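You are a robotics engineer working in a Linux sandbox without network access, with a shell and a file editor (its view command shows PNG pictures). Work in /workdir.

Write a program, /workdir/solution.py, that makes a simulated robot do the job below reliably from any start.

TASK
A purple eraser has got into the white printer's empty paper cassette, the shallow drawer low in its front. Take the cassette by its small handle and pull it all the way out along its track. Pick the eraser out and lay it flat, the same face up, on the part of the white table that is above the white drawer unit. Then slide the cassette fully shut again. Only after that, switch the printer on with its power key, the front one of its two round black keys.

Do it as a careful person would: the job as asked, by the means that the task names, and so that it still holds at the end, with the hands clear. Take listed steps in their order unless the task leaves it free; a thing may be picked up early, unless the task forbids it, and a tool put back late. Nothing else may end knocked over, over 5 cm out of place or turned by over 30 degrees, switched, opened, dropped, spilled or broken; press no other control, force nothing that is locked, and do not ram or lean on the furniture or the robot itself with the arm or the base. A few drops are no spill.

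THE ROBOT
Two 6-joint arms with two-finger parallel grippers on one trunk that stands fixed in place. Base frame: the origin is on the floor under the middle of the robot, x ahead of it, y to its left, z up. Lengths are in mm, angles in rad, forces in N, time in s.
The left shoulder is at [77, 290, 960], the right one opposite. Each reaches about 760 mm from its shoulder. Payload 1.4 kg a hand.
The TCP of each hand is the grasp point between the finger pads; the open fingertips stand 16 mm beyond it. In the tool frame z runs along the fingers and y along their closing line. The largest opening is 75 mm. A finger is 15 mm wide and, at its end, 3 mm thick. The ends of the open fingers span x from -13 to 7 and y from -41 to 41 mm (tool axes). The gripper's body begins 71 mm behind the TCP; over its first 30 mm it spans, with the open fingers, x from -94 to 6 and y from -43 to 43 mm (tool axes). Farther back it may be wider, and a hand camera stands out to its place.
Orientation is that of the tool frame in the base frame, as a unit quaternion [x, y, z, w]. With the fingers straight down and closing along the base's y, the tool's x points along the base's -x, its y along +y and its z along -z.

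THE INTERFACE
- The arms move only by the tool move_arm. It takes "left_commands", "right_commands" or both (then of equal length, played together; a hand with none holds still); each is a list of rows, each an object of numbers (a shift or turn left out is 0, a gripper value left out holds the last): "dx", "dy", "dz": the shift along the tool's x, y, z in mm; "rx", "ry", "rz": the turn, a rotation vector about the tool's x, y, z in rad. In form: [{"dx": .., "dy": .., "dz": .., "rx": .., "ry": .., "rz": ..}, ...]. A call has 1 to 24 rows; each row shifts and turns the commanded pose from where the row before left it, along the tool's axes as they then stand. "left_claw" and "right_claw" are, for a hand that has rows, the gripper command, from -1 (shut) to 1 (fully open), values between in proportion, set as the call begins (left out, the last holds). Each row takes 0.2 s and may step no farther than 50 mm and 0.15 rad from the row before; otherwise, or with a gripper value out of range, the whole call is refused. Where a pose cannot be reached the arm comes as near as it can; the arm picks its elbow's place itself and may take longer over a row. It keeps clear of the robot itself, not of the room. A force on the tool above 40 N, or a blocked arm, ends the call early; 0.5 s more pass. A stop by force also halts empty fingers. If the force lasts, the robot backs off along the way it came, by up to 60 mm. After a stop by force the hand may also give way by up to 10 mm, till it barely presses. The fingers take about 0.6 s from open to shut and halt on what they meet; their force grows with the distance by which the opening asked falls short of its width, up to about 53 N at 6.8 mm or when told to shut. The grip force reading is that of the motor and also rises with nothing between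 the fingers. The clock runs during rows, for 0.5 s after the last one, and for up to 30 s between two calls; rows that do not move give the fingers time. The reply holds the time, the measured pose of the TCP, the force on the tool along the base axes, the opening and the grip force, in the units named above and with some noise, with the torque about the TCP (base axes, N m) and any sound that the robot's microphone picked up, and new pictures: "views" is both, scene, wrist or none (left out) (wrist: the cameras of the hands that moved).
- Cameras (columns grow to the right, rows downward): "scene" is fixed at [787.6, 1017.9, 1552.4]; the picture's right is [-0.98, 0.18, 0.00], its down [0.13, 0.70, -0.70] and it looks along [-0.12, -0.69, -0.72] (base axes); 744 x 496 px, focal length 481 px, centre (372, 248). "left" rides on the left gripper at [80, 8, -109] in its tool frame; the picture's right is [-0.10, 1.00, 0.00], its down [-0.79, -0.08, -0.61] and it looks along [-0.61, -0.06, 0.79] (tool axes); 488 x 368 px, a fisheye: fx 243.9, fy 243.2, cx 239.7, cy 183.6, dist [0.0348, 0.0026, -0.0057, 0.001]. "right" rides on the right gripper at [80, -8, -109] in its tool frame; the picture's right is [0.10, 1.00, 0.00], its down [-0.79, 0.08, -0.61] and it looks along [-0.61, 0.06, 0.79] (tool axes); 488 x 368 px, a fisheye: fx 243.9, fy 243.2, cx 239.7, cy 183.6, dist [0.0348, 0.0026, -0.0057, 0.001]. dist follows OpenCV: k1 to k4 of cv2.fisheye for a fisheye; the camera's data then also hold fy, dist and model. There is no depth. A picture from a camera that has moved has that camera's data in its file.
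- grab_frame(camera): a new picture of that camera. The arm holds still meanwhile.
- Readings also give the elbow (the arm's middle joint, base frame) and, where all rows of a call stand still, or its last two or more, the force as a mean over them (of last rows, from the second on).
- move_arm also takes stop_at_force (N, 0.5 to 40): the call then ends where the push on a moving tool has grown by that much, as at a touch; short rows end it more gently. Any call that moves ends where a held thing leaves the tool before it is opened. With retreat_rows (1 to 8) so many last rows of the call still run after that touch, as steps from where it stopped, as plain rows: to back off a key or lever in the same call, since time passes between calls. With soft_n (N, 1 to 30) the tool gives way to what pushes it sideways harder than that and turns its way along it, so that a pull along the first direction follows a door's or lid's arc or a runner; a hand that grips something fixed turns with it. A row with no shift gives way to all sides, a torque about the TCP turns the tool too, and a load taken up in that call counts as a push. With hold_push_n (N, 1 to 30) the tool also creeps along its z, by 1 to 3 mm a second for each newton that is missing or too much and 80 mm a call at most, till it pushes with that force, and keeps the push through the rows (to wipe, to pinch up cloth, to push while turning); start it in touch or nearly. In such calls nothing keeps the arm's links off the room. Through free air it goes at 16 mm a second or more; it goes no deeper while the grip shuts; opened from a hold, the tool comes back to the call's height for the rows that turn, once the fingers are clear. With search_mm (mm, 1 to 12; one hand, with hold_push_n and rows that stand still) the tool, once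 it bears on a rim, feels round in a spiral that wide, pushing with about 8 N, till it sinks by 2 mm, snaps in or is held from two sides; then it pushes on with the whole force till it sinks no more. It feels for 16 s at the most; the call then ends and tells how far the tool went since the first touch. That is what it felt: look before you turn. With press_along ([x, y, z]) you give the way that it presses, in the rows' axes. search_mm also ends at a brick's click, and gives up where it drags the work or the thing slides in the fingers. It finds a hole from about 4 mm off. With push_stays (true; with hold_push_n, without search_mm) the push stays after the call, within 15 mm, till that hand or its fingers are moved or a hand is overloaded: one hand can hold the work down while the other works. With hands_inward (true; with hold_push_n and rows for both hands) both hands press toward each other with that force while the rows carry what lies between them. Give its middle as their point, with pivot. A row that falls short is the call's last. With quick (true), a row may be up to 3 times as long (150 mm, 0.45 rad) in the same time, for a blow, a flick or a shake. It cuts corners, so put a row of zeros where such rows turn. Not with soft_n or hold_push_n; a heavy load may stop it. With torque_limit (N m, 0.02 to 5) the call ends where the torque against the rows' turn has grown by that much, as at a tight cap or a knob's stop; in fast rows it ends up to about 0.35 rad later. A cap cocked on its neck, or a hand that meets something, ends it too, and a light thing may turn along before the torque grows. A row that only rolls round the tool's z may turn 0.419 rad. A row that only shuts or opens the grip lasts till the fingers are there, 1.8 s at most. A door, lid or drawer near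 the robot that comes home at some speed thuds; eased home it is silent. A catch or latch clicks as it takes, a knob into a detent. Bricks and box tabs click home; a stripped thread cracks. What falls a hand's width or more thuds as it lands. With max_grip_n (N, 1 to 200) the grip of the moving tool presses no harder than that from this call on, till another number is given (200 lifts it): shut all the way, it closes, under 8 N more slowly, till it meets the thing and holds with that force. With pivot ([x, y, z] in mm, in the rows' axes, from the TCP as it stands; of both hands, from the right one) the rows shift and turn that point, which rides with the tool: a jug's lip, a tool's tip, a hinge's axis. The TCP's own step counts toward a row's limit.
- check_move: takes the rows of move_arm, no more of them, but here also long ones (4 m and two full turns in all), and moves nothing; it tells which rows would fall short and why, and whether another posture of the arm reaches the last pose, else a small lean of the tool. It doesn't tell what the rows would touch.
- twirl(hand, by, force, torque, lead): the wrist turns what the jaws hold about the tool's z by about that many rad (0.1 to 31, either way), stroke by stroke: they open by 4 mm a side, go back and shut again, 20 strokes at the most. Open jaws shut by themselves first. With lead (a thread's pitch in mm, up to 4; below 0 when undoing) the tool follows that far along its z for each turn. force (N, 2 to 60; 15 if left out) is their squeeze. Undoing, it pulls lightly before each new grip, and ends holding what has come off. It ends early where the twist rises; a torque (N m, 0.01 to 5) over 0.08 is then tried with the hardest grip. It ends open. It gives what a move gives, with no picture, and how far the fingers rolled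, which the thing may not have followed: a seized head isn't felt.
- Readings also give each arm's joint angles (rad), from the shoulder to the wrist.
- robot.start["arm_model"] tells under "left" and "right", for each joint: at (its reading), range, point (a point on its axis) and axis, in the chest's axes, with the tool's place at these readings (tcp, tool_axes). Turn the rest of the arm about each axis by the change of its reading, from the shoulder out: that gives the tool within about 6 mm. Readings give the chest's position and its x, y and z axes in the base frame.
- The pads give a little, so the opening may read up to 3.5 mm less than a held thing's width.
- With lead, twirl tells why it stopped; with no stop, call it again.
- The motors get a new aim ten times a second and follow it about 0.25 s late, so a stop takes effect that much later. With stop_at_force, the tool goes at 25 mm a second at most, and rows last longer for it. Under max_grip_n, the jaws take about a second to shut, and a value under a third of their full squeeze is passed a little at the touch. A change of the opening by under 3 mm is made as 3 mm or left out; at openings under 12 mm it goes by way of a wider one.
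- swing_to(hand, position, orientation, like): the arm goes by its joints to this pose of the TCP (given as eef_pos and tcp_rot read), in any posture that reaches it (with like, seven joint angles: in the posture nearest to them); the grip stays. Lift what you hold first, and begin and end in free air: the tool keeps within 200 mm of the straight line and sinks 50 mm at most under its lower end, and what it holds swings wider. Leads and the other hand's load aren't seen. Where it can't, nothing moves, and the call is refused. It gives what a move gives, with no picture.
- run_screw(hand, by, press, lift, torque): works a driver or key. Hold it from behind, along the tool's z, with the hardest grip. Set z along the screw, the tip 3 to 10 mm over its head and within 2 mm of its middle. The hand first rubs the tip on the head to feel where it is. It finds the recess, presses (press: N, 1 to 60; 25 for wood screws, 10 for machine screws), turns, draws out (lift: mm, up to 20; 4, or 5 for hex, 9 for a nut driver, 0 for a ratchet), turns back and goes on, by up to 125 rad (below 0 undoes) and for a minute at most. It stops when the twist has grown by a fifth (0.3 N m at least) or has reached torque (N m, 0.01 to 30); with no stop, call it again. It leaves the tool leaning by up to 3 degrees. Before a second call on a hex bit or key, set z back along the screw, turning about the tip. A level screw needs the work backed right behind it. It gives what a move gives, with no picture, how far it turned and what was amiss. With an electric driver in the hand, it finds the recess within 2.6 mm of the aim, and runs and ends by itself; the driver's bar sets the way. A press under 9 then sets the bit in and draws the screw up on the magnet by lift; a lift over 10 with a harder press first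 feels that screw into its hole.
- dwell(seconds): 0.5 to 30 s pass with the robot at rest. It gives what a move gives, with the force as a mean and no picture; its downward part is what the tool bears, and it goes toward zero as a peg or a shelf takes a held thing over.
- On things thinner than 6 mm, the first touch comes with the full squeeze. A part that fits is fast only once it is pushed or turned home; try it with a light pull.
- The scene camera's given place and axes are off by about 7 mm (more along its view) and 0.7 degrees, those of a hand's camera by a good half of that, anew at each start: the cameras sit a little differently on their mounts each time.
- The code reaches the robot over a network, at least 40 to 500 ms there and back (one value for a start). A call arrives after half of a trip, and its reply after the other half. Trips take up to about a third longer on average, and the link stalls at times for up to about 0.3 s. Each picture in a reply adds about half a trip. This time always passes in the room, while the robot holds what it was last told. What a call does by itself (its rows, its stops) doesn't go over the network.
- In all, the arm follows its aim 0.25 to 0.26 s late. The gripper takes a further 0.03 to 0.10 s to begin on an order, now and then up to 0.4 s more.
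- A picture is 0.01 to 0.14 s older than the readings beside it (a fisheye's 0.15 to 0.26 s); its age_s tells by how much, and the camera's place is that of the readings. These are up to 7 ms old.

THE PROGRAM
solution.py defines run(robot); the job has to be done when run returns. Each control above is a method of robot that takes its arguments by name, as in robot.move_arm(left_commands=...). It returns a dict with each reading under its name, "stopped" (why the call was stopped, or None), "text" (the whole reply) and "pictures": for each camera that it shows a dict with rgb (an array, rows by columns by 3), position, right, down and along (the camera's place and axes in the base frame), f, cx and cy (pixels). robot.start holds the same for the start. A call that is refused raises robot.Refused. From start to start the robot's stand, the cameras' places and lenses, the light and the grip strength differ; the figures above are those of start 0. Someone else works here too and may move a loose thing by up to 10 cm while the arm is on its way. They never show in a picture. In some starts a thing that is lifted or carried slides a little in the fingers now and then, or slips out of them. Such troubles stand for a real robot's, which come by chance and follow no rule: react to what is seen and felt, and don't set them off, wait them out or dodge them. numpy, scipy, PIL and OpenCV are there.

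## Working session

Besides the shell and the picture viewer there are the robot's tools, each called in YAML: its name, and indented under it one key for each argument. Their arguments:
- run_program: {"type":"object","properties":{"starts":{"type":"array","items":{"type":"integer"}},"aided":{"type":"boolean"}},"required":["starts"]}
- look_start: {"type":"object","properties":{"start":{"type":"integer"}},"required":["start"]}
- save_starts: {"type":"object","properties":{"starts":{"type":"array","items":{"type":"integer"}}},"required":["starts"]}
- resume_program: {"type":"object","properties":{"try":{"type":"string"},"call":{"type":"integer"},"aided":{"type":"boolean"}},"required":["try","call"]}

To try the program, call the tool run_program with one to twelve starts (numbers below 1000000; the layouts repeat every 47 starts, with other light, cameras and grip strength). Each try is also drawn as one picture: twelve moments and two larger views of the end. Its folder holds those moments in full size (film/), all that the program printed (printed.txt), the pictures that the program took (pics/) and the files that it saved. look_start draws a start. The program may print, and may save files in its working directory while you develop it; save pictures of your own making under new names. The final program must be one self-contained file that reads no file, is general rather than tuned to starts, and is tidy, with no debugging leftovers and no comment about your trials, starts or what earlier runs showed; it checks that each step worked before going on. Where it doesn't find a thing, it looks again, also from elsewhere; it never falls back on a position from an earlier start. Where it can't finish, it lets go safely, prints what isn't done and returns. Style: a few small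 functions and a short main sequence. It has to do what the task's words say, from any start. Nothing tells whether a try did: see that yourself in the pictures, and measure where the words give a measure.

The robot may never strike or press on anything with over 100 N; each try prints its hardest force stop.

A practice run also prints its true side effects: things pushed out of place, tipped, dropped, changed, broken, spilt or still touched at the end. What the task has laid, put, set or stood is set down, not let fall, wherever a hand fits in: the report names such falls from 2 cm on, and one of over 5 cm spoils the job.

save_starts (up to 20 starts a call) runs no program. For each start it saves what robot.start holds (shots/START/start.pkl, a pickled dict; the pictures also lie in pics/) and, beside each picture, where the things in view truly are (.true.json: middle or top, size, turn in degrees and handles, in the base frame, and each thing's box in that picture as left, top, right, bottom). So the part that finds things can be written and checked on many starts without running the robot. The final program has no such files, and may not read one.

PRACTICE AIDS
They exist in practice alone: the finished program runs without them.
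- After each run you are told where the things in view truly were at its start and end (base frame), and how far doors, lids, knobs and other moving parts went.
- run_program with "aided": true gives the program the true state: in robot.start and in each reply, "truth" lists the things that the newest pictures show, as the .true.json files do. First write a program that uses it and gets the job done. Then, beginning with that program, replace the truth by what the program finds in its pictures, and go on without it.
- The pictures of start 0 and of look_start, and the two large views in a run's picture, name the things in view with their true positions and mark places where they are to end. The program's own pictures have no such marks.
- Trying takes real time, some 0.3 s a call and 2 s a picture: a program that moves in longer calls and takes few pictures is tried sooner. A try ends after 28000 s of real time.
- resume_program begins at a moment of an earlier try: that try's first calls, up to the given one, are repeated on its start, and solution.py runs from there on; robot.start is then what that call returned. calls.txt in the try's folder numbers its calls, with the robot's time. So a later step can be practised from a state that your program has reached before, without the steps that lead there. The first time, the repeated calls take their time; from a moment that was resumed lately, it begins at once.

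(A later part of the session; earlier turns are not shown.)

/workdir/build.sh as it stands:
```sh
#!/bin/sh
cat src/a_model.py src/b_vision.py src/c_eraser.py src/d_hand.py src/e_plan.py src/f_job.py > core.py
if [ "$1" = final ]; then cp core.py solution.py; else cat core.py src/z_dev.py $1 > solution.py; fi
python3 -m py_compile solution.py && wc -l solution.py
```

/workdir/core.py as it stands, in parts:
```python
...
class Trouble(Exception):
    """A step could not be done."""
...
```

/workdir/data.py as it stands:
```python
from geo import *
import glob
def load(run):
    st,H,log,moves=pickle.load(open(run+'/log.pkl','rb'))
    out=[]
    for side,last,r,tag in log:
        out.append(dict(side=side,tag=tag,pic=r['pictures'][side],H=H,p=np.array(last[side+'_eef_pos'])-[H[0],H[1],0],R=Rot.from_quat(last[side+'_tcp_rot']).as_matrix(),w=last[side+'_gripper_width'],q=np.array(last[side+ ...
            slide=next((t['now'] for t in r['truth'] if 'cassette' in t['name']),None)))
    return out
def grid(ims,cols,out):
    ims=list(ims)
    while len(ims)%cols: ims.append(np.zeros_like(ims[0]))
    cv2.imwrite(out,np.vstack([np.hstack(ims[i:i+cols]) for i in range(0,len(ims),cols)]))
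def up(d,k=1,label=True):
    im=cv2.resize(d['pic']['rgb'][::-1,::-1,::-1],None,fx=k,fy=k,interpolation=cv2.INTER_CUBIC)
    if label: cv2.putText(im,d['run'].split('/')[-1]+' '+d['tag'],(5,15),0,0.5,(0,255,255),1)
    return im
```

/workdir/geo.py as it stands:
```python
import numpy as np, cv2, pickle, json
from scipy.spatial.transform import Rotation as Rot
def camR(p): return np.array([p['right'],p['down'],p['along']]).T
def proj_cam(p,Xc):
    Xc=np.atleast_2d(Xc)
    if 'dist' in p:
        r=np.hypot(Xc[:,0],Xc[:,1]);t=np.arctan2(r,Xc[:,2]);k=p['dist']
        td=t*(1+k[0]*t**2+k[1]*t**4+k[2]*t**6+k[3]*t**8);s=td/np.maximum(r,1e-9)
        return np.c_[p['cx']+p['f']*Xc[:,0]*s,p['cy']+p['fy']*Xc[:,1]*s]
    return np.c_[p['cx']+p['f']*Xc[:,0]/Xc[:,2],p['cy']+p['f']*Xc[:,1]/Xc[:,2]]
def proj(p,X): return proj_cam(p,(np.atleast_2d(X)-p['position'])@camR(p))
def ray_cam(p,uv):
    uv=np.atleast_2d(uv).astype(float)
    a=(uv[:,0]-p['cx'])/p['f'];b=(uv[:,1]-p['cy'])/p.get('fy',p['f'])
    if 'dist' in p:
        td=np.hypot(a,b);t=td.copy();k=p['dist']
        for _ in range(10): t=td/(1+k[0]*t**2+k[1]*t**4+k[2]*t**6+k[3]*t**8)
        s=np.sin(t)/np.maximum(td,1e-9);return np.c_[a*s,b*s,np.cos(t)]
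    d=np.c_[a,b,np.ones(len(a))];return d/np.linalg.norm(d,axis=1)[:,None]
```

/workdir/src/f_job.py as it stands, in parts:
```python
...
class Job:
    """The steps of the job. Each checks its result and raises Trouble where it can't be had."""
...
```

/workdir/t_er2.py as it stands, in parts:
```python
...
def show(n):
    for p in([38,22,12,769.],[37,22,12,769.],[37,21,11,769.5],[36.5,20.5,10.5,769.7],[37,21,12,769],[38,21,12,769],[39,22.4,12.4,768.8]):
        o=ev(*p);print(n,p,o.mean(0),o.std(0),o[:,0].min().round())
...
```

View /workdir/pics/show.png

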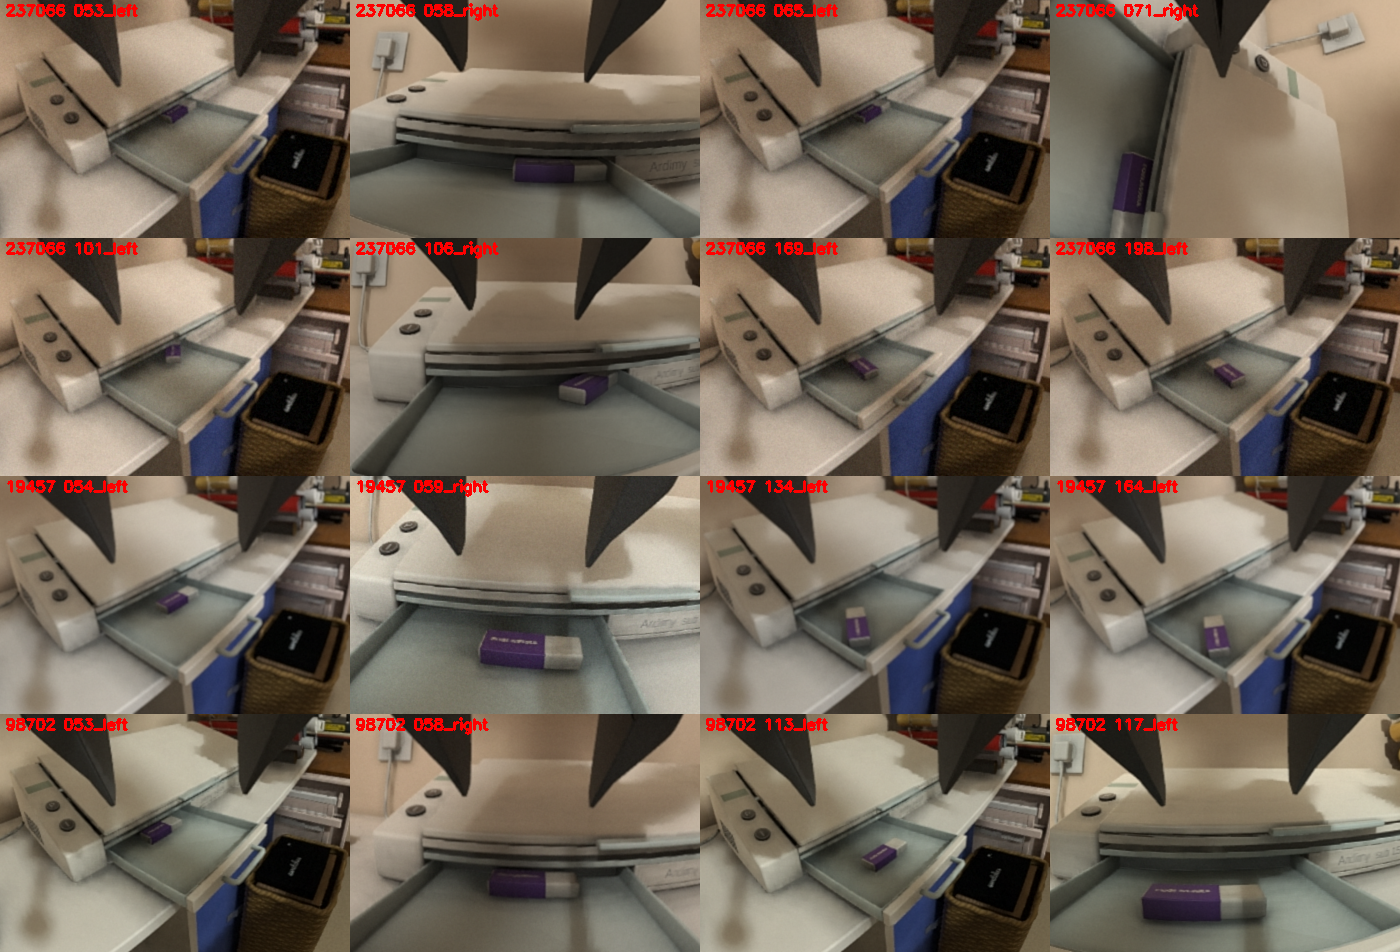

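run_program:
  starts: [12871,73546,109233,186590,291847,364028,427715,556402,630981,714366,845597,927140]

```text
start 12871: the program ran to its end; ended at 580 s after 360 calls; force stops 0; side effects: none; picture: runs/027_start12871/film.png
truly, at the start (base frame, mm): printer paper cassette middle [700.0, -133.0, 770.0], slid to 0.0 (shut 0.0, open 125.0); white table top [700.0, 380.0, 757.0], turned -90.0 degrees; printer power key middle [674.0, -25.0, 817.0], slid to -0.0 (shut 0.0, open 2.0); roll end cap middle [532.0, -552.0, 908.0], turned -90.0 degrees; roll end cap middle [531.0, -686.0, 917.0], turned -90.0 degrees; roll end cap middle [529.0, -691.0, 857.0], turned -90.0 degrees; hole punch lever middle [660.0, 162.0, 815.0], turned to -0.0 degrees (shut 0.0, open 16.0); roll end cap middle [532.0, -740.0, 973.0], turned -90.0 degrees; roll end cap middle [536.0, -746.0, 911.0], turned -90.0 degrees; roll end cap middle [542.0, -744.0, 1027.0], turned -90.0 degrees; hole punch middle [670.0, 160.0, 776.0], turned -100.0 degrees
truly, at the end (base frame, mm): printer paper cassette middle [575.0, -133.0, 770.0], slid to 125.0 (shut 0.0, open 125.0); eraser middle [596.0, -174.0, 775.0], turned -90.0 degrees; white table top [700.0, 380.0, 757.0], turned -90.0 degrees; printer power key middle [674.0, -25.0, 817.0], slid to -0.0 (shut 0.0, open 2.0); roll end cap middle [532.0, -552.0, 908.0], turned -90.0 degrees; roll end cap middle [534.0, -604.0, 909.0], turned -90.0 degrees; hole punch lever middle [660.0, 162.0, 815.0], turned to -0.0 degrees (shut 0.0, open 16.0); hole punch middle [670.0, 160.0, 776.0], turned -100.0 degrees; printer lid middle [734.0, -270.0, 842.0], turned to -0.0 degrees (shut 0.0, open 85.0); roll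 end cap middle [531.0, -686.0, 917.0], turned -90.0 degrees
truly, parts that move: printer paper cassette slides from 0 (shut) to 125 (open) mm: 0 at the start, 0 to 125 on the way, 125 at the end; printer power key slides from 0 (shut) to 2 (open) mm: -0 at the start, -0 to -0 on the way, -0 at the end; hole punch lever turns from 0 (shut) to 16 (open) degrees: -0 at the start, -0 to -0 on the way, -0 at the end; printer print key slides from 0 (shut) to 2 (open) mm: -0 at the start, -0 to -0 on the way, -0 at the end; stapler arm turns from 0 (shut) to 9 (open) degrees: -0 at the start, -0 to -0 on the way, -0 at the end; printer lid turns from 0 (shut) to 85 (open) degrees: -0 at the start, -0 to -0 on the way, -0 at the end; top white drawer unit drawer slides from 0 (shut) to 265 (open) mm: 0 at the start, 0 to 0 on the way, 0 at the end; swatch book cover turns from 0 (shut) to 180 (open) degrees: -0 at the start, -0 to -0 on the way, -0 at the end
Stopped because the eraser could not be laid on the table. Not done: lay the eraser on the table, shut the cassette, switch the printer on

start 73546: the program ran to its end; ended at 208 s after 136 calls; force stops 0; side effects: none; picture: runs/027_start73546/film.png
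truly, at the start (base frame, mm): printer paper cassette middle [700.0, -133.0, 770.0], slid to 0.0 (shut 0.0, open 125.0); white table top [700.0, 380.0, 757.0], turned -90.0 degrees; printer power key middle [674.0, -25.0, 817.0], slid to -0.0 (shut 0.0, open 2.0); hole punch lever middle [660.0, 162.0, 815.0], turned to -0.0 degrees (shut 0.0, open 16.0); roll end cap middle [532.0, -552.0, 908.0], turned -90.0 degrees; hole punch middle [670.0, 160.0, 776.0], turned -100.0 degrees; printer lid middle [734.0, -270.0, 842.0], turned to -0.0 degrees (shut 0.0, open 85.0); printer print key middle [714.0, -25.0, 831.0], slid to -0.0 (shut 0.0, open 2.0)
truly, at the end (base frame, mm): printer paper cassette middle [700.0, -133.0, 770.0], slid to 0.1 (shut 0.0, open 125.0); eraser middle [629.0, 395.0, 763.0], turned 1.0 degrees; white table top [700.0, 380.0, 757.0], turned -90.0 degrees; printer power key middle [674.0, -25.0, 817.0], slid to -0.0 (shut 0.0, open 2.0); roll end cap middle [532.0, -552.0, 908.0], turned -90.0 degrees; roll end cap middle [534.0, -604.0, 909.0], turned -90.0 degrees; hole punch lever middle [660.0, 162.0, 815.0], turned to -0.0 degrees (shut 0.0, open 16.0); hole punch middle [670.0, 160.0, 776.0], turned -100.0 degrees; printer lid middle [733.0, -270.0, 842.0], turned to -0.0 degrees (shut 0.0, open 85.0); roll end cap middle [531.0, -686.0, 917.0], turned -90.0 degrees; glitter gold vinyl roll middle [696.0, -552.0, 908.0], turned -90.0 degrees
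truly, parts that move: printer paper cassette slides from 0 (shut) to 125 (open) mm: 0 at the start, 0 to 125 on the way, 0.1 at the end; printer power key slides from 0 (shut) to 2 (open) mm: -0 at the start, -0 to 0.9 on the way, -0 at the end; hole punch lever turns from 0 (shut) to 16 (open) degrees: -0 at the start, -0 to -0 on the way, -0 at the end; printer lid turns from 0 (shut) to 85 (open) degrees: -0 at the start, -0 to -0 on the way, -0 at the end; printer print key slides from 0 (shut) to 2 (open) mm: -0 at the start, -0 to -0 on the way, -0 at the end; stapler arm turns from 0 (shut) to 9 (open) degrees: -0 at the start, -0 to -0 on the way, -0 at the end; top white drawer unit drawer slides from 0 (shut) to 265 (open) mm: 0 at the start, 0 to 0 on the way, 0 at the end; swatch book cover turns from 0 (shut) to 180 (open) degrees: -0 at the start, -0 to -0 on the way, -0 at the end

start 109233: the program ran to its end; ended at 184 s after 136 calls; force stops 0; side effects: none; picture: runs/027_start109233/film.png
truly, at the start (base frame, mm): printer paper cassette middle [750.0, -83.0, 770.0], slid to 0.0 (shut 0.0, open 125.0); white table top [750.0, 430.0, 757.0], turned -90.0 degrees; printer power key middle [724.0, 25.0, 817.0], slid to -0.0 (shut 0.0, open 2.0); hole punch lever middle [710.0, 212.0, 815.0], turned to -0.0 degrees (shut 0.0, open 16.0)
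truly, at the end (base frame, mm): printer paper cassette middle [750.0, -83.0, 770.0], slid to 0.1 (shut 0.0, open 125.0); eraser middle [681.0, 458.0, 763.0], turned -90.0 degrees; white table top [750.0, 430.0, 757.0], turned -90.0 degrees; printer power key middle [724.0, 25.0, 817.0], slid to -0.0 (shut 0.0, open 2.0); roll end cap middle [582.0, -502.0, 908.0], turned -90.0 degrees; roll end cap middle [584.0, -554.0, 909.0], turned -90.0 degrees; hole punch lever middle [710.0, 212.0, 815.0], turned to -0.0 degrees (shut 0.0, open 16.0); roll end cap middle [581.0, -636.0, 917.0], turned -90.0 degrees; roll end cap middle [579.0, -641.0, 857.0], turned -90.0 degrees; hole punch middle [720.0, 210.0, 776.0], turned -100.0 degrees
truly, parts that move: printer paper cassette slides from 0 (shut) to 125 (open) mm: 0 at the start, 0 to 125 on the way, 0.1 at the end; printer power key slides from 0 (shut) to 2 (open) mm: -0 at the start, -0 to 0.6 on the way, -0 at the end; hole punch lever turns from 0 (shut) to 16 (open) degrees: -0 at the start, -0 to -0 on the way, -0 at the end; printer print key slides from 0 (shut) to 2 (open) mm: -0 at the start, -0 to -0 on the way, -0 at the end; stapler arm turns from 0 (shut) to 9 (open) degrees: -0 at the start, -0 to -0 on the way, -0 at the end; printer lid turns from 0 (shut) to 85 (open) degrees: -0 at the start, -0 to -0 on the way, -0 at the end; top white drawer unit drawer slides from 0 (shut) to 265 (open) mm: 0 at the start, 0 to 0 on the way, 0 at the end; swatch book cover turns from 0 (shut) to 180 (open) degrees: -0 at the start, -0 to -0 on the way, -0 at the end

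start 186590: the program ran to its end; ended at 301 s after 191 calls; force stops 0; side effects: none; picture: runs/027_start186590/film.png
truly, at the start (base frame, mm): printer paper cassette middle [750.0, -83.0, 770.0], slid to 0.0 (shut 0.0, open 125.0); white table top [750.0, 430.0, 757.0], turned -90.0 degrees; printer power key middle [724.0, 25.0, 817.0], slid to -0.0 (shut 0.0, open 2.0); hole punch lever middle [710.0, 212.0, 815.0], turned to -0.0 degrees (shut 0.0, open 16.0)
truly, at the end (base frame, mm): printer paper cassette middle [750.0, -83.0, 770.0], slid to 0.1 (shut 0.0, open 125.0); eraser middle [671.0, 479.0, 763.0], turned 1.0 degrees; white table top [750.0, 430.0, 757.0], turned -90.0 degrees; printer power key middle [724.0, 25.0, 817.0], slid to -0.0 (shut 0.0, open 2.0); roll end cap middle [582.0, -502.0, 908.0], turned -90.0 degrees; roll end cap middle [584.0, -554.0, 909.0], turned -90.0 degrees; hole punch lever middle [710.0, 212.0, 815.0], turned to -0.0 degrees (shut 0.0, open 16.0); roll end cap middle [581.0, -636.0, 917.0], turned -90.0 degrees; roll end cap middle [579.0, -641.0, 857.0], turned -90.0 degrees
truly, parts that move: printer paper cassette slides from 0 (shut) to 125 (open) mm: 0 at the start, 0 to 125 on the way, 0.1 at the end; printer power key slides from 0 (shut) to 2 (open) mm: -0 at the start, -0 to -0 on the way, -0 at the end; hole punch lever turns from 0 (shut) to 16 (open) degrees: -0 at the start, -0 to -0 on the way, -0 at the end; printer print key slides from 0 (shut) to 2 (open) mm: -0 at the start, -0 to -0 on the way, -0 at the end; printer lid turns from 0 (shut) to 85 (open) degrees: -0 at the start, -0 to -0 on the way, -0 at the end; stapler arm turns from 0 (shut) to 9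 (open) degrees: -0 at the start, -0 to -0 on the way, -0 at the end; top white drawer unit drawer slides from 0 (shut) to 265 (open) mm: 0 at the start, 0 to 0 on the way, 0 at the end; swatch book cover turns from 0 (shut) to 180 (open) degrees: -0 at the start, -0 to -0 on the way, -0 at the end

start 291847: the program ran to its end; ended at 232 s after 138 calls; force stops 0; side effects: none; picture: runs/027_start291847/film.png
truly, at the start (base frame, mm): printer paper cassette middle [700.0, -133.0, 770.0], slid to 0.0 (shut 0.0, open 125.0); white table top [700.0, 380.0, 757.0], turned -90.0 degrees; printer power key middle [674.0, -25.0, 817.0], slid to -0.0 (shut 0.0, open 2.0); roll end cap middle [532.0, -552.0, 908.0], turned -90.0 degrees; printer lid middle [734.0, -270.0, 842.0], turned to -0.0 degrees (shut 0.0, open 85.0); roll end cap middle [534.0, -604.0, 909.0], turned -90.0 degrees; hole punch lever middle [660.0, 162.0, 815.0], turned to -0.0 degrees (shut 0.0, open 16.0)
truly, at the end (base frame, mm): printer paper cassette middle [700.0, -133.0, 770.0], slid to 0.1 (shut 0.0, open 125.0); eraser middle [626.0, 404.0, 763.0], turned 0.0 degrees; white table top [700.0, 380.0, 757.0], turned -90.0 degrees; printer power key middle [674.0, -25.0, 817.0], slid to -0.0 (shut 0.0, open 2.0); roll end cap middle [532.0, -552.0, 908.0], turned -90.0 degrees; roll end cap middle [534.0, -604.0, 909.0], turned -90.0 degrees; hole punch lever middle [660.0, 162.0, 815.0], turned to -0.0 degrees (shut 0.0, open 16.0); printer lid middle [734.0, -270.0, 842.0], turned to -0.0 degrees (shut 0.0, open 85.0); hole punch middle [670.0, 160.0, 776.0], turned -100.0 degrees; roll end cap middle [531.0, -686.0, 917.0], turned -90.0 degrees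; glitter gold vinyl roll middle [696.0, -552.0, 908.0], turned -90.0 degrees
truly, parts that move: printer paper cassette slides from 0 (shut) to 125 (open) mm: 0 at the start, 0 to 125 on the way, 0.1 at the end; printer power key slides from 0 (shut) to 2 (open) mm: -0 at the start, -0 to 0.5 on the way, -0 at the end; printer lid turns from 0 (shut) to 85 (open) degrees: -0 at the start, -0 to -0 on the way, -0 at the end; hole punch lever turns from 0 (shut) to 16 (open) degrees: -0 at the start, -0 to -0 on the way, -0 at the end; printer print key slides from 0 (shut) to 2 (open) mm: -0 at the start, -0 to -0 on the way, -0 at the end; stapler arm turns from 0 (shut) to 9 (open) degrees: -0 at the start, -0 to -0 on the way, -0 at the end; top white drawer unit drawer slides from 0 (shut) to 265 (open) mm: 0 at the start, 0 to 0 on the way, 0 at the end; swatch book cover turns from 0 (shut) to 180 (open) degrees: -0 at the start, -0 to -0 on the way, -0 at the end

start 364028: the program ran to its end; ended at 242 s after 192 calls; force stops 0; side effects: none; picture: runs/027_start364028/film.png
truly, at the start (base frame, mm): printer paper cassette middle [750.0, -133.0, 770.0], slid to 0.0 (shut 0.0, open 125.0); white table top [750.0, 380.0, 757.0], turned -90.0 degrees; printer power key middle [724.0, -25.0, 817.0], slid to -0.0 (shut 0.0, open 2.0)
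truly, at the end (base frame, mm): printer paper cassette middle [749.0, -133.0, 770.0], slid to 0.1 (shut 0.0, open 125.0); eraser middle [688.0, 415.0, 763.0], turned 1.0 degrees; white table top [750.0, 380.0, 757.0], turned -90.0 degrees; printer power key middle [724.0, -25.0, 817.0], slid to -0.0 (shut 0.0, open 2.0); roll end cap middle [582.0, -552.0, 908.0], turned -90.0 degrees; roll end cap middle [584.0, -604.0, 909.0], turned -90.0 degrees; hole punch lever middle [710.0, 162.0, 815.0], turned to -0.0 degrees (shut 0.0, open 16.0)
truly, parts that move: printer paper cassette slides from 0 (shut) to 125 (open) mm: 0 at the start, 0 to 125 on the way, 0.1 at the end; printer power key slides from 0 (shut) to 2 (open) mm: -0 at the start, -0 to 0.4 on the way, -0 at the end; hole punch lever turns from 0 (shut) to 16 (open) degrees: -0 at the start, -0 to -0 on the way, -0 at the end; printer print key slides from 0 (shut) to 2 (open) mm: -0 at the start, -0 to -0 on the way, -0 at the end; stapler arm turns from 0 (shut) to 9 (open) degrees: -0 at the start, -0 to -0 on the way, -0 at the end; printer lid turns from 0 (shut) to 85 (open) degrees: -0 at the start, -0 to -0 on the way, -0 at the end; top white drawer unit drawer slides from 0 (shut) to 265 (open) mm: 0 at the start, 0 to 0 on the way, 0 at the end; swatch book cover turns from 0 (shut) to 180 (open) degrees: -0 at the start, -0 to -0 on the way, -0 at the end

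start 427715: the program ran to its end; ended at 409 s after 276 calls; force stops 0; side effects: none; picture: runs/027_start427715/film.png
truly, at the start (base frame, mm): printer paper cassette middle [750.0, -83.0, 770.0], slid to 0.0 (shut 0.0, open 125.0); white table top [750.0, 430.0, 757.0], turned -90.0 degrees; printer power key middle [724.0, 25.0, 817.0], slid to -0.0 (shut 0.0, open 2.0); hole punch lever middle [710.0, 212.0, 815.0], turned to -0.0 degrees (shut 0.0, open 16.0)
truly, at the end (base frame, mm): printer paper cassette middle [750.0, -83.0, 770.0], slid to 0.1 (shut 0.0, open 125.0); eraser middle [674.0, 474.0, 763.0], turned 0.0 degrees; white table top [750.0, 430.0, 757.0], turned -90.0 degrees; printer power key middle [724.0, 25.0, 817.0], slid to -0.0 (shut 0.0, open 2.0); roll end cap middle [582.0, -502.0, 908.0], turned -90.0 degrees; roll end cap middle [584.0, -554.0, 909.0], turned -90.0 degrees; hole punch lever middle [710.0, 212.0, 815.0], turned to -0.0 degrees (shut 0.0, open 16.0); roll end cap middle [581.0, -636.0, 917.0], turned -90.0 degrees; roll end cap middle [579.0, -641.0, 857.0], turned -90.0 degrees; hole punch middle [720.0, 210.0, 776.0], turned -100.0 degrees
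truly, parts that move: printer paper cassette slides from 0 (shut) to 125 (open) mm: 0 at the start, 0 to 125 on the way, 0.1 at the end; printer power key slides from 0 (shut) to 2 (open) mm: -0 at the start, -0 to 0.5 on the way, -0 at the end; hole punch lever turns from 0 (shut) to 16 (open) degrees: -0 at the start, -0 to -0 on the way, -0 at the end; printer print key slides from 0 (shut) to 2 (open) mm: -0 at the start, -0 to -0 on the way, -0 at the end; printer lid turns from 0 (shut) to 85 (open) degrees: -0 at the start, -0 to -0 on the way, -0 at the end; stapler arm turns from 0 (shut) to 9 (open) degrees: -0 at the start, -0 to -0 on the way, -0 at the end; top white drawer unit drawer slides from 0 (shut) to 265 (open) mm: 0 at the start, 0 to 0 on the way, 0 at the end; swatch book cover turns from 0 (shut) to 180 (open) degrees: -0 at the start, -0 to -0 on the way, -0 at the end

start 556402: the program ran to its end; ended at 184 s after 129 calls; force stops 0; side effects: none; picture: runs/027_start556402/film.png
truly, at the start (base frame, mm): printer paper cassette middle [700.0, -83.0, 770.0], slid to 0.0 (shut 0.0, open 125.0); white table top [700.0, 430.0, 757.0], turned -90.0 degrees; printer power key middle [674.0, 25.0, 817.0], slid to -0.0 (shut 0.0, open 2.0); roll end cap middle [532.0, -502.0, 908.0], turned -90.0 degrees; hole punch lever middle [660.0, 212.0, 815.0], turned to -0.0 degrees (shut 0.0, open 16.0); roll end cap middle [534.0, -554.0, 909.0], turned -90.0 degrees; printer lid middle [734.0, -220.0, 842.0], turned to -0.0 degrees (shut 0.0, open 85.0); hole punch middle [670.0, 210.0, 776.0], turned -100.0 degrees; printer print key middle [714.0, 25.0, 831.0], slid to -0.0 (shut 0.0, open 2.0)
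truly, at the end (base frame, mm): printer paper cassette middle [700.0, -83.0, 770.0], slid to 0.1 (shut 0.0, open 125.0); eraser middle [624.0, 472.0, 763.0], turned -89.0 degrees; white table top [700.0, 430.0, 757.0], turned -90.0 degrees; printer power key middle [674.0, 25.0, 817.0], slid to -0.0 (shut 0.0, open 2.0); roll end cap middle [532.0, -502.0, 908.0], turned -90.0 degrees; roll end cap middle [534.0, -554.0, 909.0], turned -90.0 degrees; hole punch lever middle [660.0, 212.0, 815.0], turned to -0.0 degrees (shut 0.0, open 16.0); roll end cap middle [531.0, -636.0, 917.0], turned -90.0 degrees; hole punch middle [670.0, 210.0, 776.0], turned -100.0 degrees; roll end cap middle [529.0, -641.0, 857.0], turned -90.0 degrees; glitter gold vinyl roll middle [696.0, -502.0, 908.0], turned -90.0 degrees; printer lid middle [733.0, -220.0, 842.0], turned to -0.0 degrees (shut 0.0, open 85.0); pale vinyl roll middle [713.0, -501.0, 965.0], turned -90.0 degrees; pearl vinyl roll middle [718.0, -502.0, 1018.0], turned -90.0 degrees; roll end cap middle [532.0, -690.0, 973.0], turned -90.0 degrees; matt red vinyl roll middle [708.0, -505.0, 851.0], turned -90.0 degrees
truly, parts that move: printer paper cassette slides from 0 (shut) to 125 (open) mm: 0 at the start, 0 to 125 on the way, 0.1 at the end; printer power key slides from 0 (shut) to 2 (open) mm: -0 at the start, -0 to 0.9 on the way, -0 at the end; hole punch lever turns from 0 (shut) to 16 (open) degrees: -0 at the start, -0 to -0 on the way, -0 at the end; printer lid turns from 0 (shut) to 85 (open) degrees: -0 at the start, -0 to -0 on the way, -0 at the end; printer print key slides from 0 (shut) to 2 (open) mm: -0 at the start, -0 to -0 on the way, -0 at the end; stapler arm turns from 0 (shut) to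 9 (open) degrees: -0 at the start, -0 to -0 on the way, -0 at the end; top white drawer unit drawer slides from 0 (shut) to 265 (open) mm: 0 at the start, 0 to 0 on the way, 0 at the end; swatch book cover turns from 0 (shut) to 180 (open) degrees: -0 at the start, -0 to -0 on the way, -0 at the end

start 630981: the program ran to its end; ended at 232 s after 140 calls; force stops 0; side effects: none; picture: runs/027_start630981/film.png
truly, at the start (base frame, mm): printer paper cassette middle [700.0, -83.0, 770.0], slid to 0.0 (shut 0.0, open 125.0); white table top [700.0, 430.0, 757.0], turned -90.0 degrees; printer power key middle [674.0, 25.0, 817.0], slid to -0.0 (shut 0.0, open 2.0); roll end cap middle [532.0, -502.0, 908.0], turned -90.0 degrees
truly, at the end (base frame, mm): printer paper cassette middle [700.0, -83.0, 770.0], slid to 0.2 (shut 0.0, open 125.0); eraser middle [631.0, 456.0, 763.0], turned 1.0 degrees; white table top [700.0, 430.0, 757.0], turned -90.0 degrees; printer power key middle [674.0, 25.0, 817.0], slid to -0.0 (shut 0.0, open 2.0); roll end cap middle [532.0, -502.0, 908.0], turned -90.0 degrees; roll end cap middle [534.0, -554.0, 909.0], turned -90.0 degrees; hole punch lever middle [660.0, 212.0, 815.0], turned to -0.0 degrees (shut 0.0, open 16.0); roll end cap middle [531.0, -636.0, 917.0], turned -90.0 degrees; hole punch middle [670.0, 210.0, 776.0], turned -100.0 degrees; roll end cap middle [529.0, -641.0, 857.0], turned -90.0 degrees; glitter gold vinyl roll middle [696.0, -502.0, 908.0], turned -90.0 degrees; printer lid middle [733.0, -220.0, 842.0], turned to -0.0 degrees (shut 0.0, open 85.0); pale vinyl roll middle [713.0, -501.0, 965.0], turned -90.0 degrees; pearl vinyl roll middle [718.0, -502.0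, 1018.0], turned -90.0 degrees; roll end cap middle [532.0, -690.0, 973.0], turned -90.0 degrees; matt red vinyl roll middle [708.0, -505.0, 851.0], turned -90.0 degrees
truly, parts that move: printer paper cassette slides from 0 (shut) to 125 (open) mm: 0 at the start, 0 to 125 on the way, 0.2 at the end; printer power key slides from 0 (shut) to 2 (open) mm: -0 at the start, -0 to 0.7 on the way, -0 at the end; hole punch lever turns from 0 (shut) to 16 (open) degrees: -0 at the start, -0 to -0 on the way, -0 at the end; printer print key slides from 0 (shut) to 2 (open) mm: -0 at the start, -0 to -0 on the way, -0 at the end; stapler arm turns from 0 (shut) to 9 (open) degrees: -0 at the start, -0 to -0 on the way, -0 at the end; printer lid turns from 0 (shut) to 85 (open) degrees: -0 at the start, -0 to -0 on the way, -0 at the end; top white drawer unit drawer slides from 0 (shut) to 265 (open) mm: 0 at the start, 0 to 0 on the way, 0 at the end; swatch book cover turns from 0 (shut) to 180 (open) degrees: -0 at the start, -0 to -0 on the way, -0 at the end

start 714366: the program ran to its end; ended at 280 s after 185 calls; force stops 0; side effects: none; picture: runs/027_start714366/film.png
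truly, at the start (base frame, mm): printer paper cassette middle [750.0, -133.0, 770.0], slid to 0.0 (shut 0.0, open 125.0); white table top [750.0, 380.0, 757.0], turned -90.0 degrees; printer power key middle [724.0, -25.0, 817.0], slid to -0.0 (shut 0.0, open 2.0)
truly, at the end (base frame, mm): printer paper cassette middle [750.0, -133.0, 770.0], slid to 0.2 (shut 0.0, open 125.0); eraser middle [674.0, 410.0, 763.0], turned 0.0 degrees; white table top [750.0, 380.0, 757.0], turned -90.0 degrees; printer power key middle [724.0, -25.0, 817.0], slid to -0.0 (shut 0.0, open 2.0); roll end cap middle [582.0, -552.0, 908.0], turned -90.0 degrees; roll end cap middle [584.0, -604.0, 909.0], turned -90.0 degrees; hole punch lever middle [710.0, 162.0, 815.0], turned to -0.0 degrees (shut 0.0, open 16.0)
truly, parts that move: printer paper cassette slides from 0 (shut) to 125 (open) mm: 0 at the start, 0 to 125 on the way, 0.2 at the end; printer power key slides from 0 (shut) to 2 (open) mm: -0 at the start, -0 to 0.2 on the way, -0 at the end; hole punch lever turns from 0 (shut) to 16 (open) degrees: -0 at the start, -0 to -0 on the way, -0 at the end; printer print key slides from 0 (shut) to 2 (open) mm: -0 at the start, -0 to -0 on the way, -0 at the end; stapler arm turns from 0 (shut) to 9 (open) degrees: -0 at the start, -0 to -0 on the way, -0 at the end; printer lid turns from 0 (shut) to 85 (open) degrees: -0 at the start, -0 to -0 on the way, -0 at the end; top white drawer unit drawer slides from 0 (shut) to 265 (open) mm: 0 at the start, 0 to 0 on the way, 0 at the end; swatch book cover turns from 0 (shut) to 180 (open) degrees: -0 at the start, -0 to -0 on the way, -0 at the end

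start 845597: the program ran to its end; ended at 253 s after 195 calls; force stops 0; side effects: none; picture: runs/027_start845597/film.png
truly, at the start (base frame, mm): printer paper cassette middle [750.0, -83.0, 770.0], slid to 0.0 (shut 0.0, open 125.0); white table top [750.0, 430.0, 757.0], turned -90.0 degrees; printer power key middle [724.0, 25.0, 817.0], slid to -0.0 (shut 0.0, open 2.0)
truly, at the end (base frame, mm): printer paper cassette middle [750.0, -83.0, 770.0], slid to 0.2 (shut 0.0, open 125.0); eraser middle [667.0, 479.0, 763.0], turned 0.0 degrees; white table top [750.0, 430.0, 757.0], turned -90.0 degrees; printer power key middle [724.0, 25.0, 817.0], slid to -0.0 (shut 0.0, open 2.0); roll end cap middle [582.0, -502.0, 908.0], turned -90.0 degrees; roll end cap middle [584.0, -554.0, 909.0], turned -90.0 degrees; hole punch lever middle [710.0, 212.0, 815.0], turned to -0.0 degrees (shut 0.0, open 16.0); roll end cap middle [581.0, -636.0, 917.0], turned -90.0 degrees; roll end cap middle [579.0, -641.0, 857.0], turned -90.0 degrees; hole punch middle [720.0, 210.0, 776.0], turned -100.0 degrees
truly, parts that move: printer paper cassette slides from 0 (shut) to 125 (open) mm: 0 at the start, 0 to 125 on the way, 0.2 at the end; printer power key slides from 0 (shut) to 2 (open) mm: -0 at the start, -0 to -0 on the way, -0 at the end; hole punch lever turns from 0 (shut) to 16 (open) degrees: -0 at the start, -0 to -0 on the way, -0 at the end; printer print key slides from 0 (shut) to 2 (open) mm: -0 at the start, -0 to -0 on the way, -0 at the end; printer lid turns from 0 (shut) to 85 (open) degrees: -0 at the start, -0 to -0 on the way, -0 at the end; stapler arm turns from 0 (shut) to 9 (open) degrees: -0 at the start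, -0 to -0 on the way, -0 at the end; top white drawer unit drawer slides from 0 (shut) to 265 (open) mm: 0 at the start, 0 to 0 on the way, 0 at the end; swatch book cover turns from 0 (shut) to 180 (open) degrees: -0 at the start, -0 to -0 on the way, -0 at the end

start 927140: the program ran to its end; ended at 315 s after 191 calls; force stops 0; side effects: none; picture: runs/027_start927140/film.png
truly, at the start (base frame, mm): printer paper cassette middle [750.0, -133.0, 770.0], slid to 0.0 (shut 0.0, open 125.0); white table top [750.0, 380.0, 757.0], turned -90.0 degrees; printer power key middle [724.0, -25.0, 817.0], slid to -0.0 (shut 0.0, open 2.0); roll end cap middle [582.0, -552.0, 908.0], turned -90.0 degrees
truly, at the end (base frame, mm): printer paper cassette middle [749.0, -133.0, 770.0], slid to 0.1 (shut 0.0, open 125.0); eraser middle [674.0, 399.0, 763.0], turned 0.0 degrees; white table top [750.0, 380.0, 757.0], turned -90.0 degrees; printer power key middle [724.0, -25.0, 817.0], slid to -0.0 (shut 0.0, open 2.0); roll end cap middle [582.0, -552.0, 908.0], turned -90.0 degrees; roll end cap middle [584.0, -604.0, 909.0], turned -90.0 degrees; hole punch lever middle [710.0, 162.0, 815.0], turned to -0.0 degrees (shut 0.0, open 16.0)
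truly, parts that move: printer paper cassette slides from 0 (shut) to 125 (open) mm: 0 at the start, 0 to 125 on the way, 0.1 at the end; printer power key slides from 0 (shut) to 2 (open) mm: -0 at the start, -0 to 0.5 on the way, -0 at the end; hole punch lever turns from 0 (shut) to 16 (open) degrees: -0 at the start, -0 to -0 on the way, -0 at the end; printer print key slides from 0 (shut) to 2 (open) mm: -0 at the start, -0 to -0 on the way, -0 at the end; stapler arm turns from 0 (shut) to 9 (open) degrees: -0 at the start, -0 to -0 on the way, -0 at the end; printer lid turns from 0 (shut) to 85 (open) degrees: -0 at the start, -0 to -0 on the way, -0 at the end; top white drawer unit drawer slides from 0 (shut) to 265 (open) mm: 0 at the start, 0 to 0 on the way, 0 at the end; swatch book cover turns from 0 (shut) to 180 (open) degrees: -0 at the start, -0 to -0 on the way, -0 at the end
```

```bash
cd /workdir; cmp solution.py solution_v26.py && echo same; python chk3.py 027; ls runs/027_start12871/pics | grep png | sed 's/\.png//; s/_left/L/; s/_right/R/' | tr '\n' ' '; python - <<'E'
import cv2,glob,numpy as np
from data import grid
fs=[f for f in sorted(glob.glob('runs/027_start12871/pics/*.png')) if int(f.split('/')[-1][:3])>50]
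ims=[]
for f in fs[:8]+fs[-4:]:
    im=cv2.imread(f)[::-1,::-1][130:,70:420].copy()
    cv2.putText(im,f.split('/')[-1],(5,15),0,0.5,(0,0,255),2); ims.append(im)
grid(ims,4,'pics/show.png')
E
```

```text
same
000L 000R 000_scene 002L 006R 009R 013L 015L 018L 020L 026R 028R 049R 054L 060R 087L 092R 119L 124R 154L 158R 185L 190R 228L 232R 268L 272R 305L 310R 341L 346R 379L 384R 
```

View /workdir/pics/show.png

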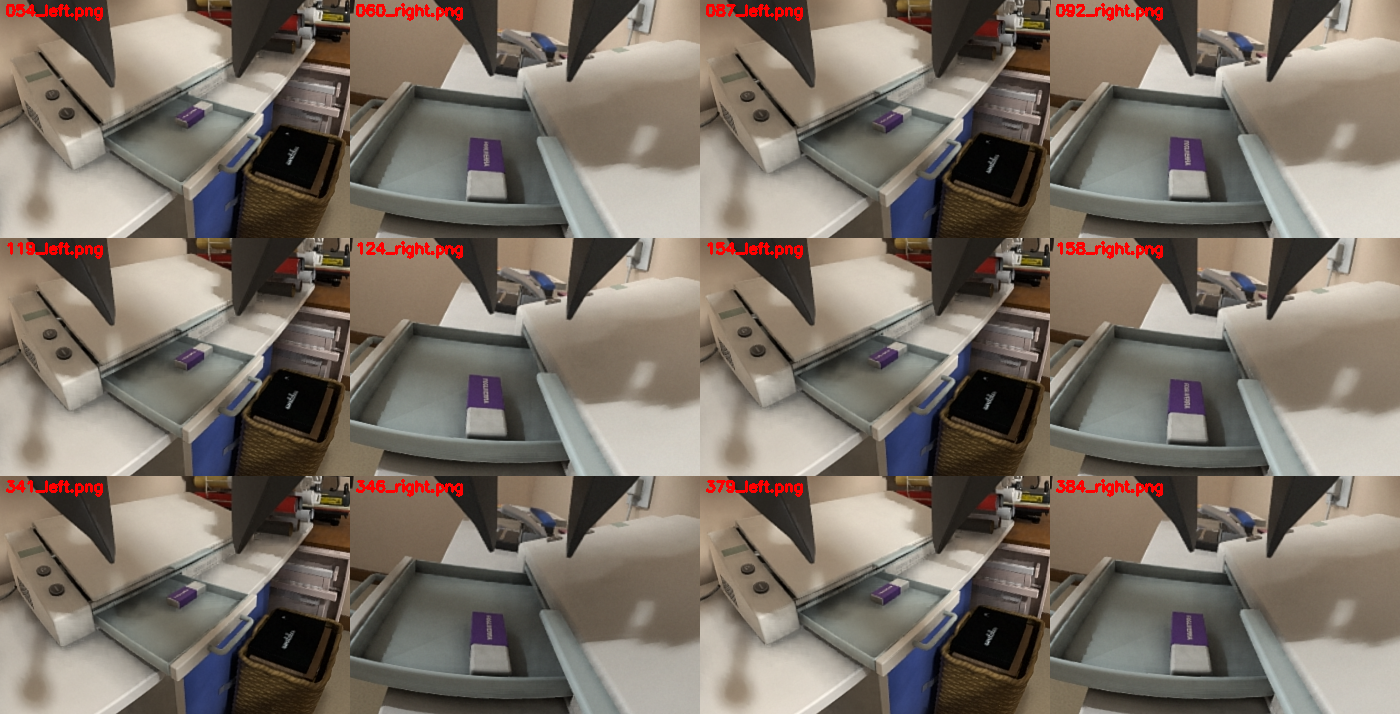

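View /workdir/pics/chk_zoom_027.png

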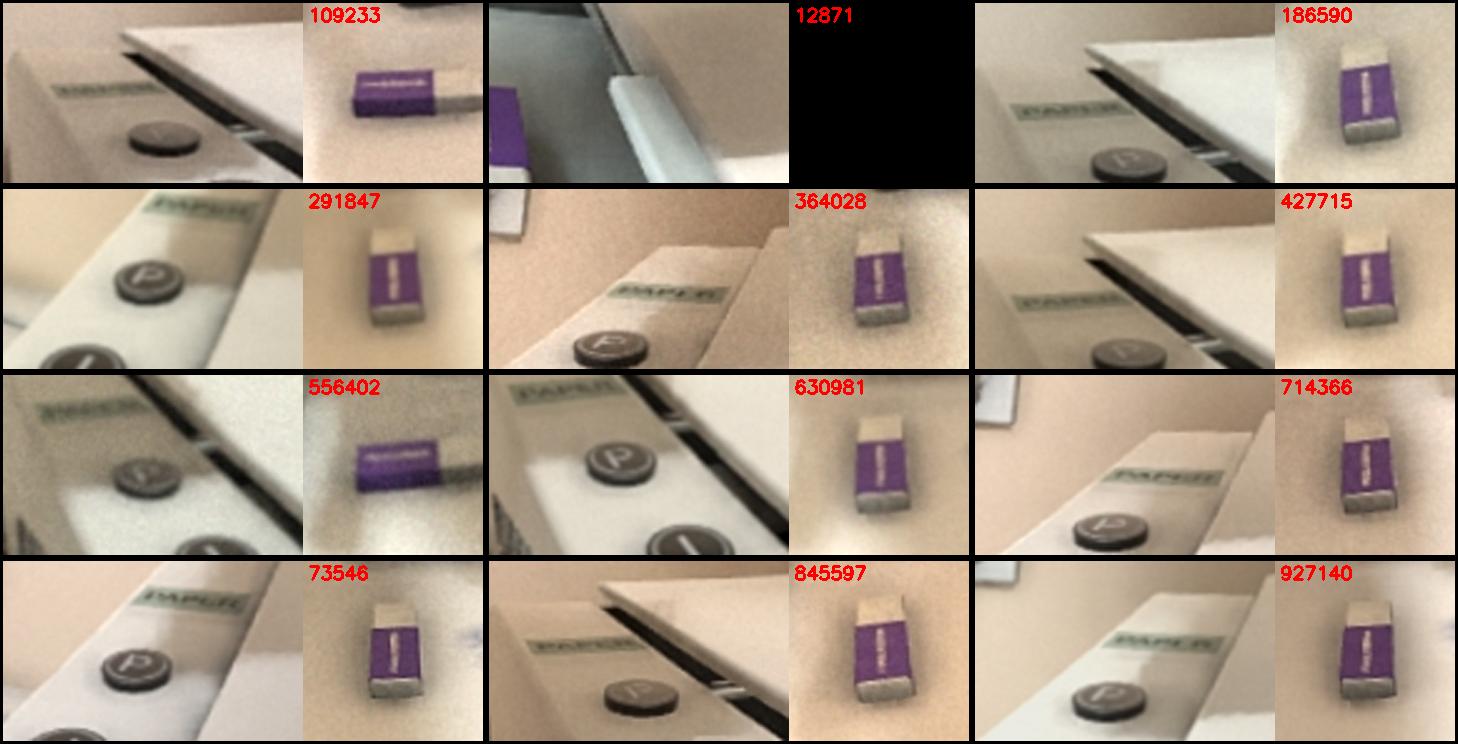

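```bash
cd /workdir && cp -r src src_v26 && cat > x_short.py <<'E'

_tm = Job.try_moving
_N = [0]
def _limited(self, e):
    _N[0] += 1
    if _N[0] > 2: raise Trouble("enough")
    return _tm(self, e)
Job.try_moving = _limited
E
./build.sh x_short.py
```

```text
1153 solution.py
```

run_program:
  starts: [12871]

```text
start 12871: the program ran to its end; ended at 287 s after 184 calls; force stops 0; side effects: none; picture: runs/028_start12871/film.png
truly, at the start (base frame, mm): printer paper cassette middle [700.0, -133.0, 770.0], slid to 0.0 (shut 0.0, open 125.0); white table top [700.0, 380.0, 757.0], turned -90.0 degrees; printer power key middle [674.0, -25.0, 817.0], slid to -0.0 (shut 0.0, open 2.0); roll end cap middle [532.0, -552.0, 908.0], turned -90.0 degrees; roll end cap middle [531.0, -686.0, 917.0], turned -90.0 degrees; roll end cap middle [529.0, -691.0, 857.0], turned -90.0 degrees; hole punch lever middle [660.0, 162.0, 815.0], turned to -0.0 degrees (shut 0.0, open 16.0); roll end cap middle [532.0, -740.0, 973.0], turned -90.0 degrees; roll end cap middle [536.0, -746.0, 911.0], turned -90.0 degrees; roll end cap middle [542.0, -744.0, 1027.0], turned -90.0 degrees; hole punch middle [670.0, 160.0, 776.0], turned -100.0 degrees
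truly, at the end (base frame, mm): printer paper cassette middle [699.0, -133.0, 770.0], slid to 0.2 (shut 0.0, open 125.0); eraser middle [621.0, 405.0, 763.0], turned 1.0 degrees; white table top [700.0, 380.0, 757.0], turned -90.0 degrees; printer power key middle [673.0, -26.0, 817.0], slid to -0.0 (shut 0.0, open 2.0); roll end cap middle [532.0, -552.0, 908.0], turned -90.0 degrees; roll end cap middle [534.0, -604.0, 909.0], turned -90.0 degrees; hole punch lever middle [660.0, 162.0, 815.0], turned to -0.0 degrees (shut 0.0, open 16.0); hole punch middle [670.0, 160.0, 776.0], turned -100.0 degrees; printer lid middle [733.0, -270.0, 842.0], turned to -0.0 degrees (shut 0.0, open 85.0); roll end cap middle [531.0, -686.0, 917.0], turned -90.0 degrees; glitter gold vinyl roll middle [696.0, -552.0, 908.0], turned -90.0 degrees
truly, parts that move: printer paper cassette slides from 0 (shut) to 125 (open) mm: 0 at the start, 0 to 125 on the way, 0.2 at the end; printer power key slides from 0 (shut) to 2 (open) mm: -0 at the start, -0 to 0.4 on the way, -0 at the end; hole punch lever turns from 0 (shut) to 16 (open) degrees: -0 at the start, -0 to -0 on the way, -0 at the end; printer print key slides from 0 (shut) to 2 (open) mm: -0 at the start, -0 to -0 on the way, -0 at the end; stapler arm turns from 0 (shut) to 9 (open) degrees: -0 at the start, -0 to -0 on the way, -0 at the end; printer lid turns from 0 (shut) to 85 (open) degrees: -0 at the start, -0 to -0 on the way, -0 at the end; top white drawer unit drawer slides from 0 (shut) to 265 (open) mm: 0 at the start, 0 to 0 on the way, 0 at the end; swatch book cover turns from 0 (shut) to 180 (open) degrees: -0 at the start, -0 to -0 on the way, -0 at the end
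```

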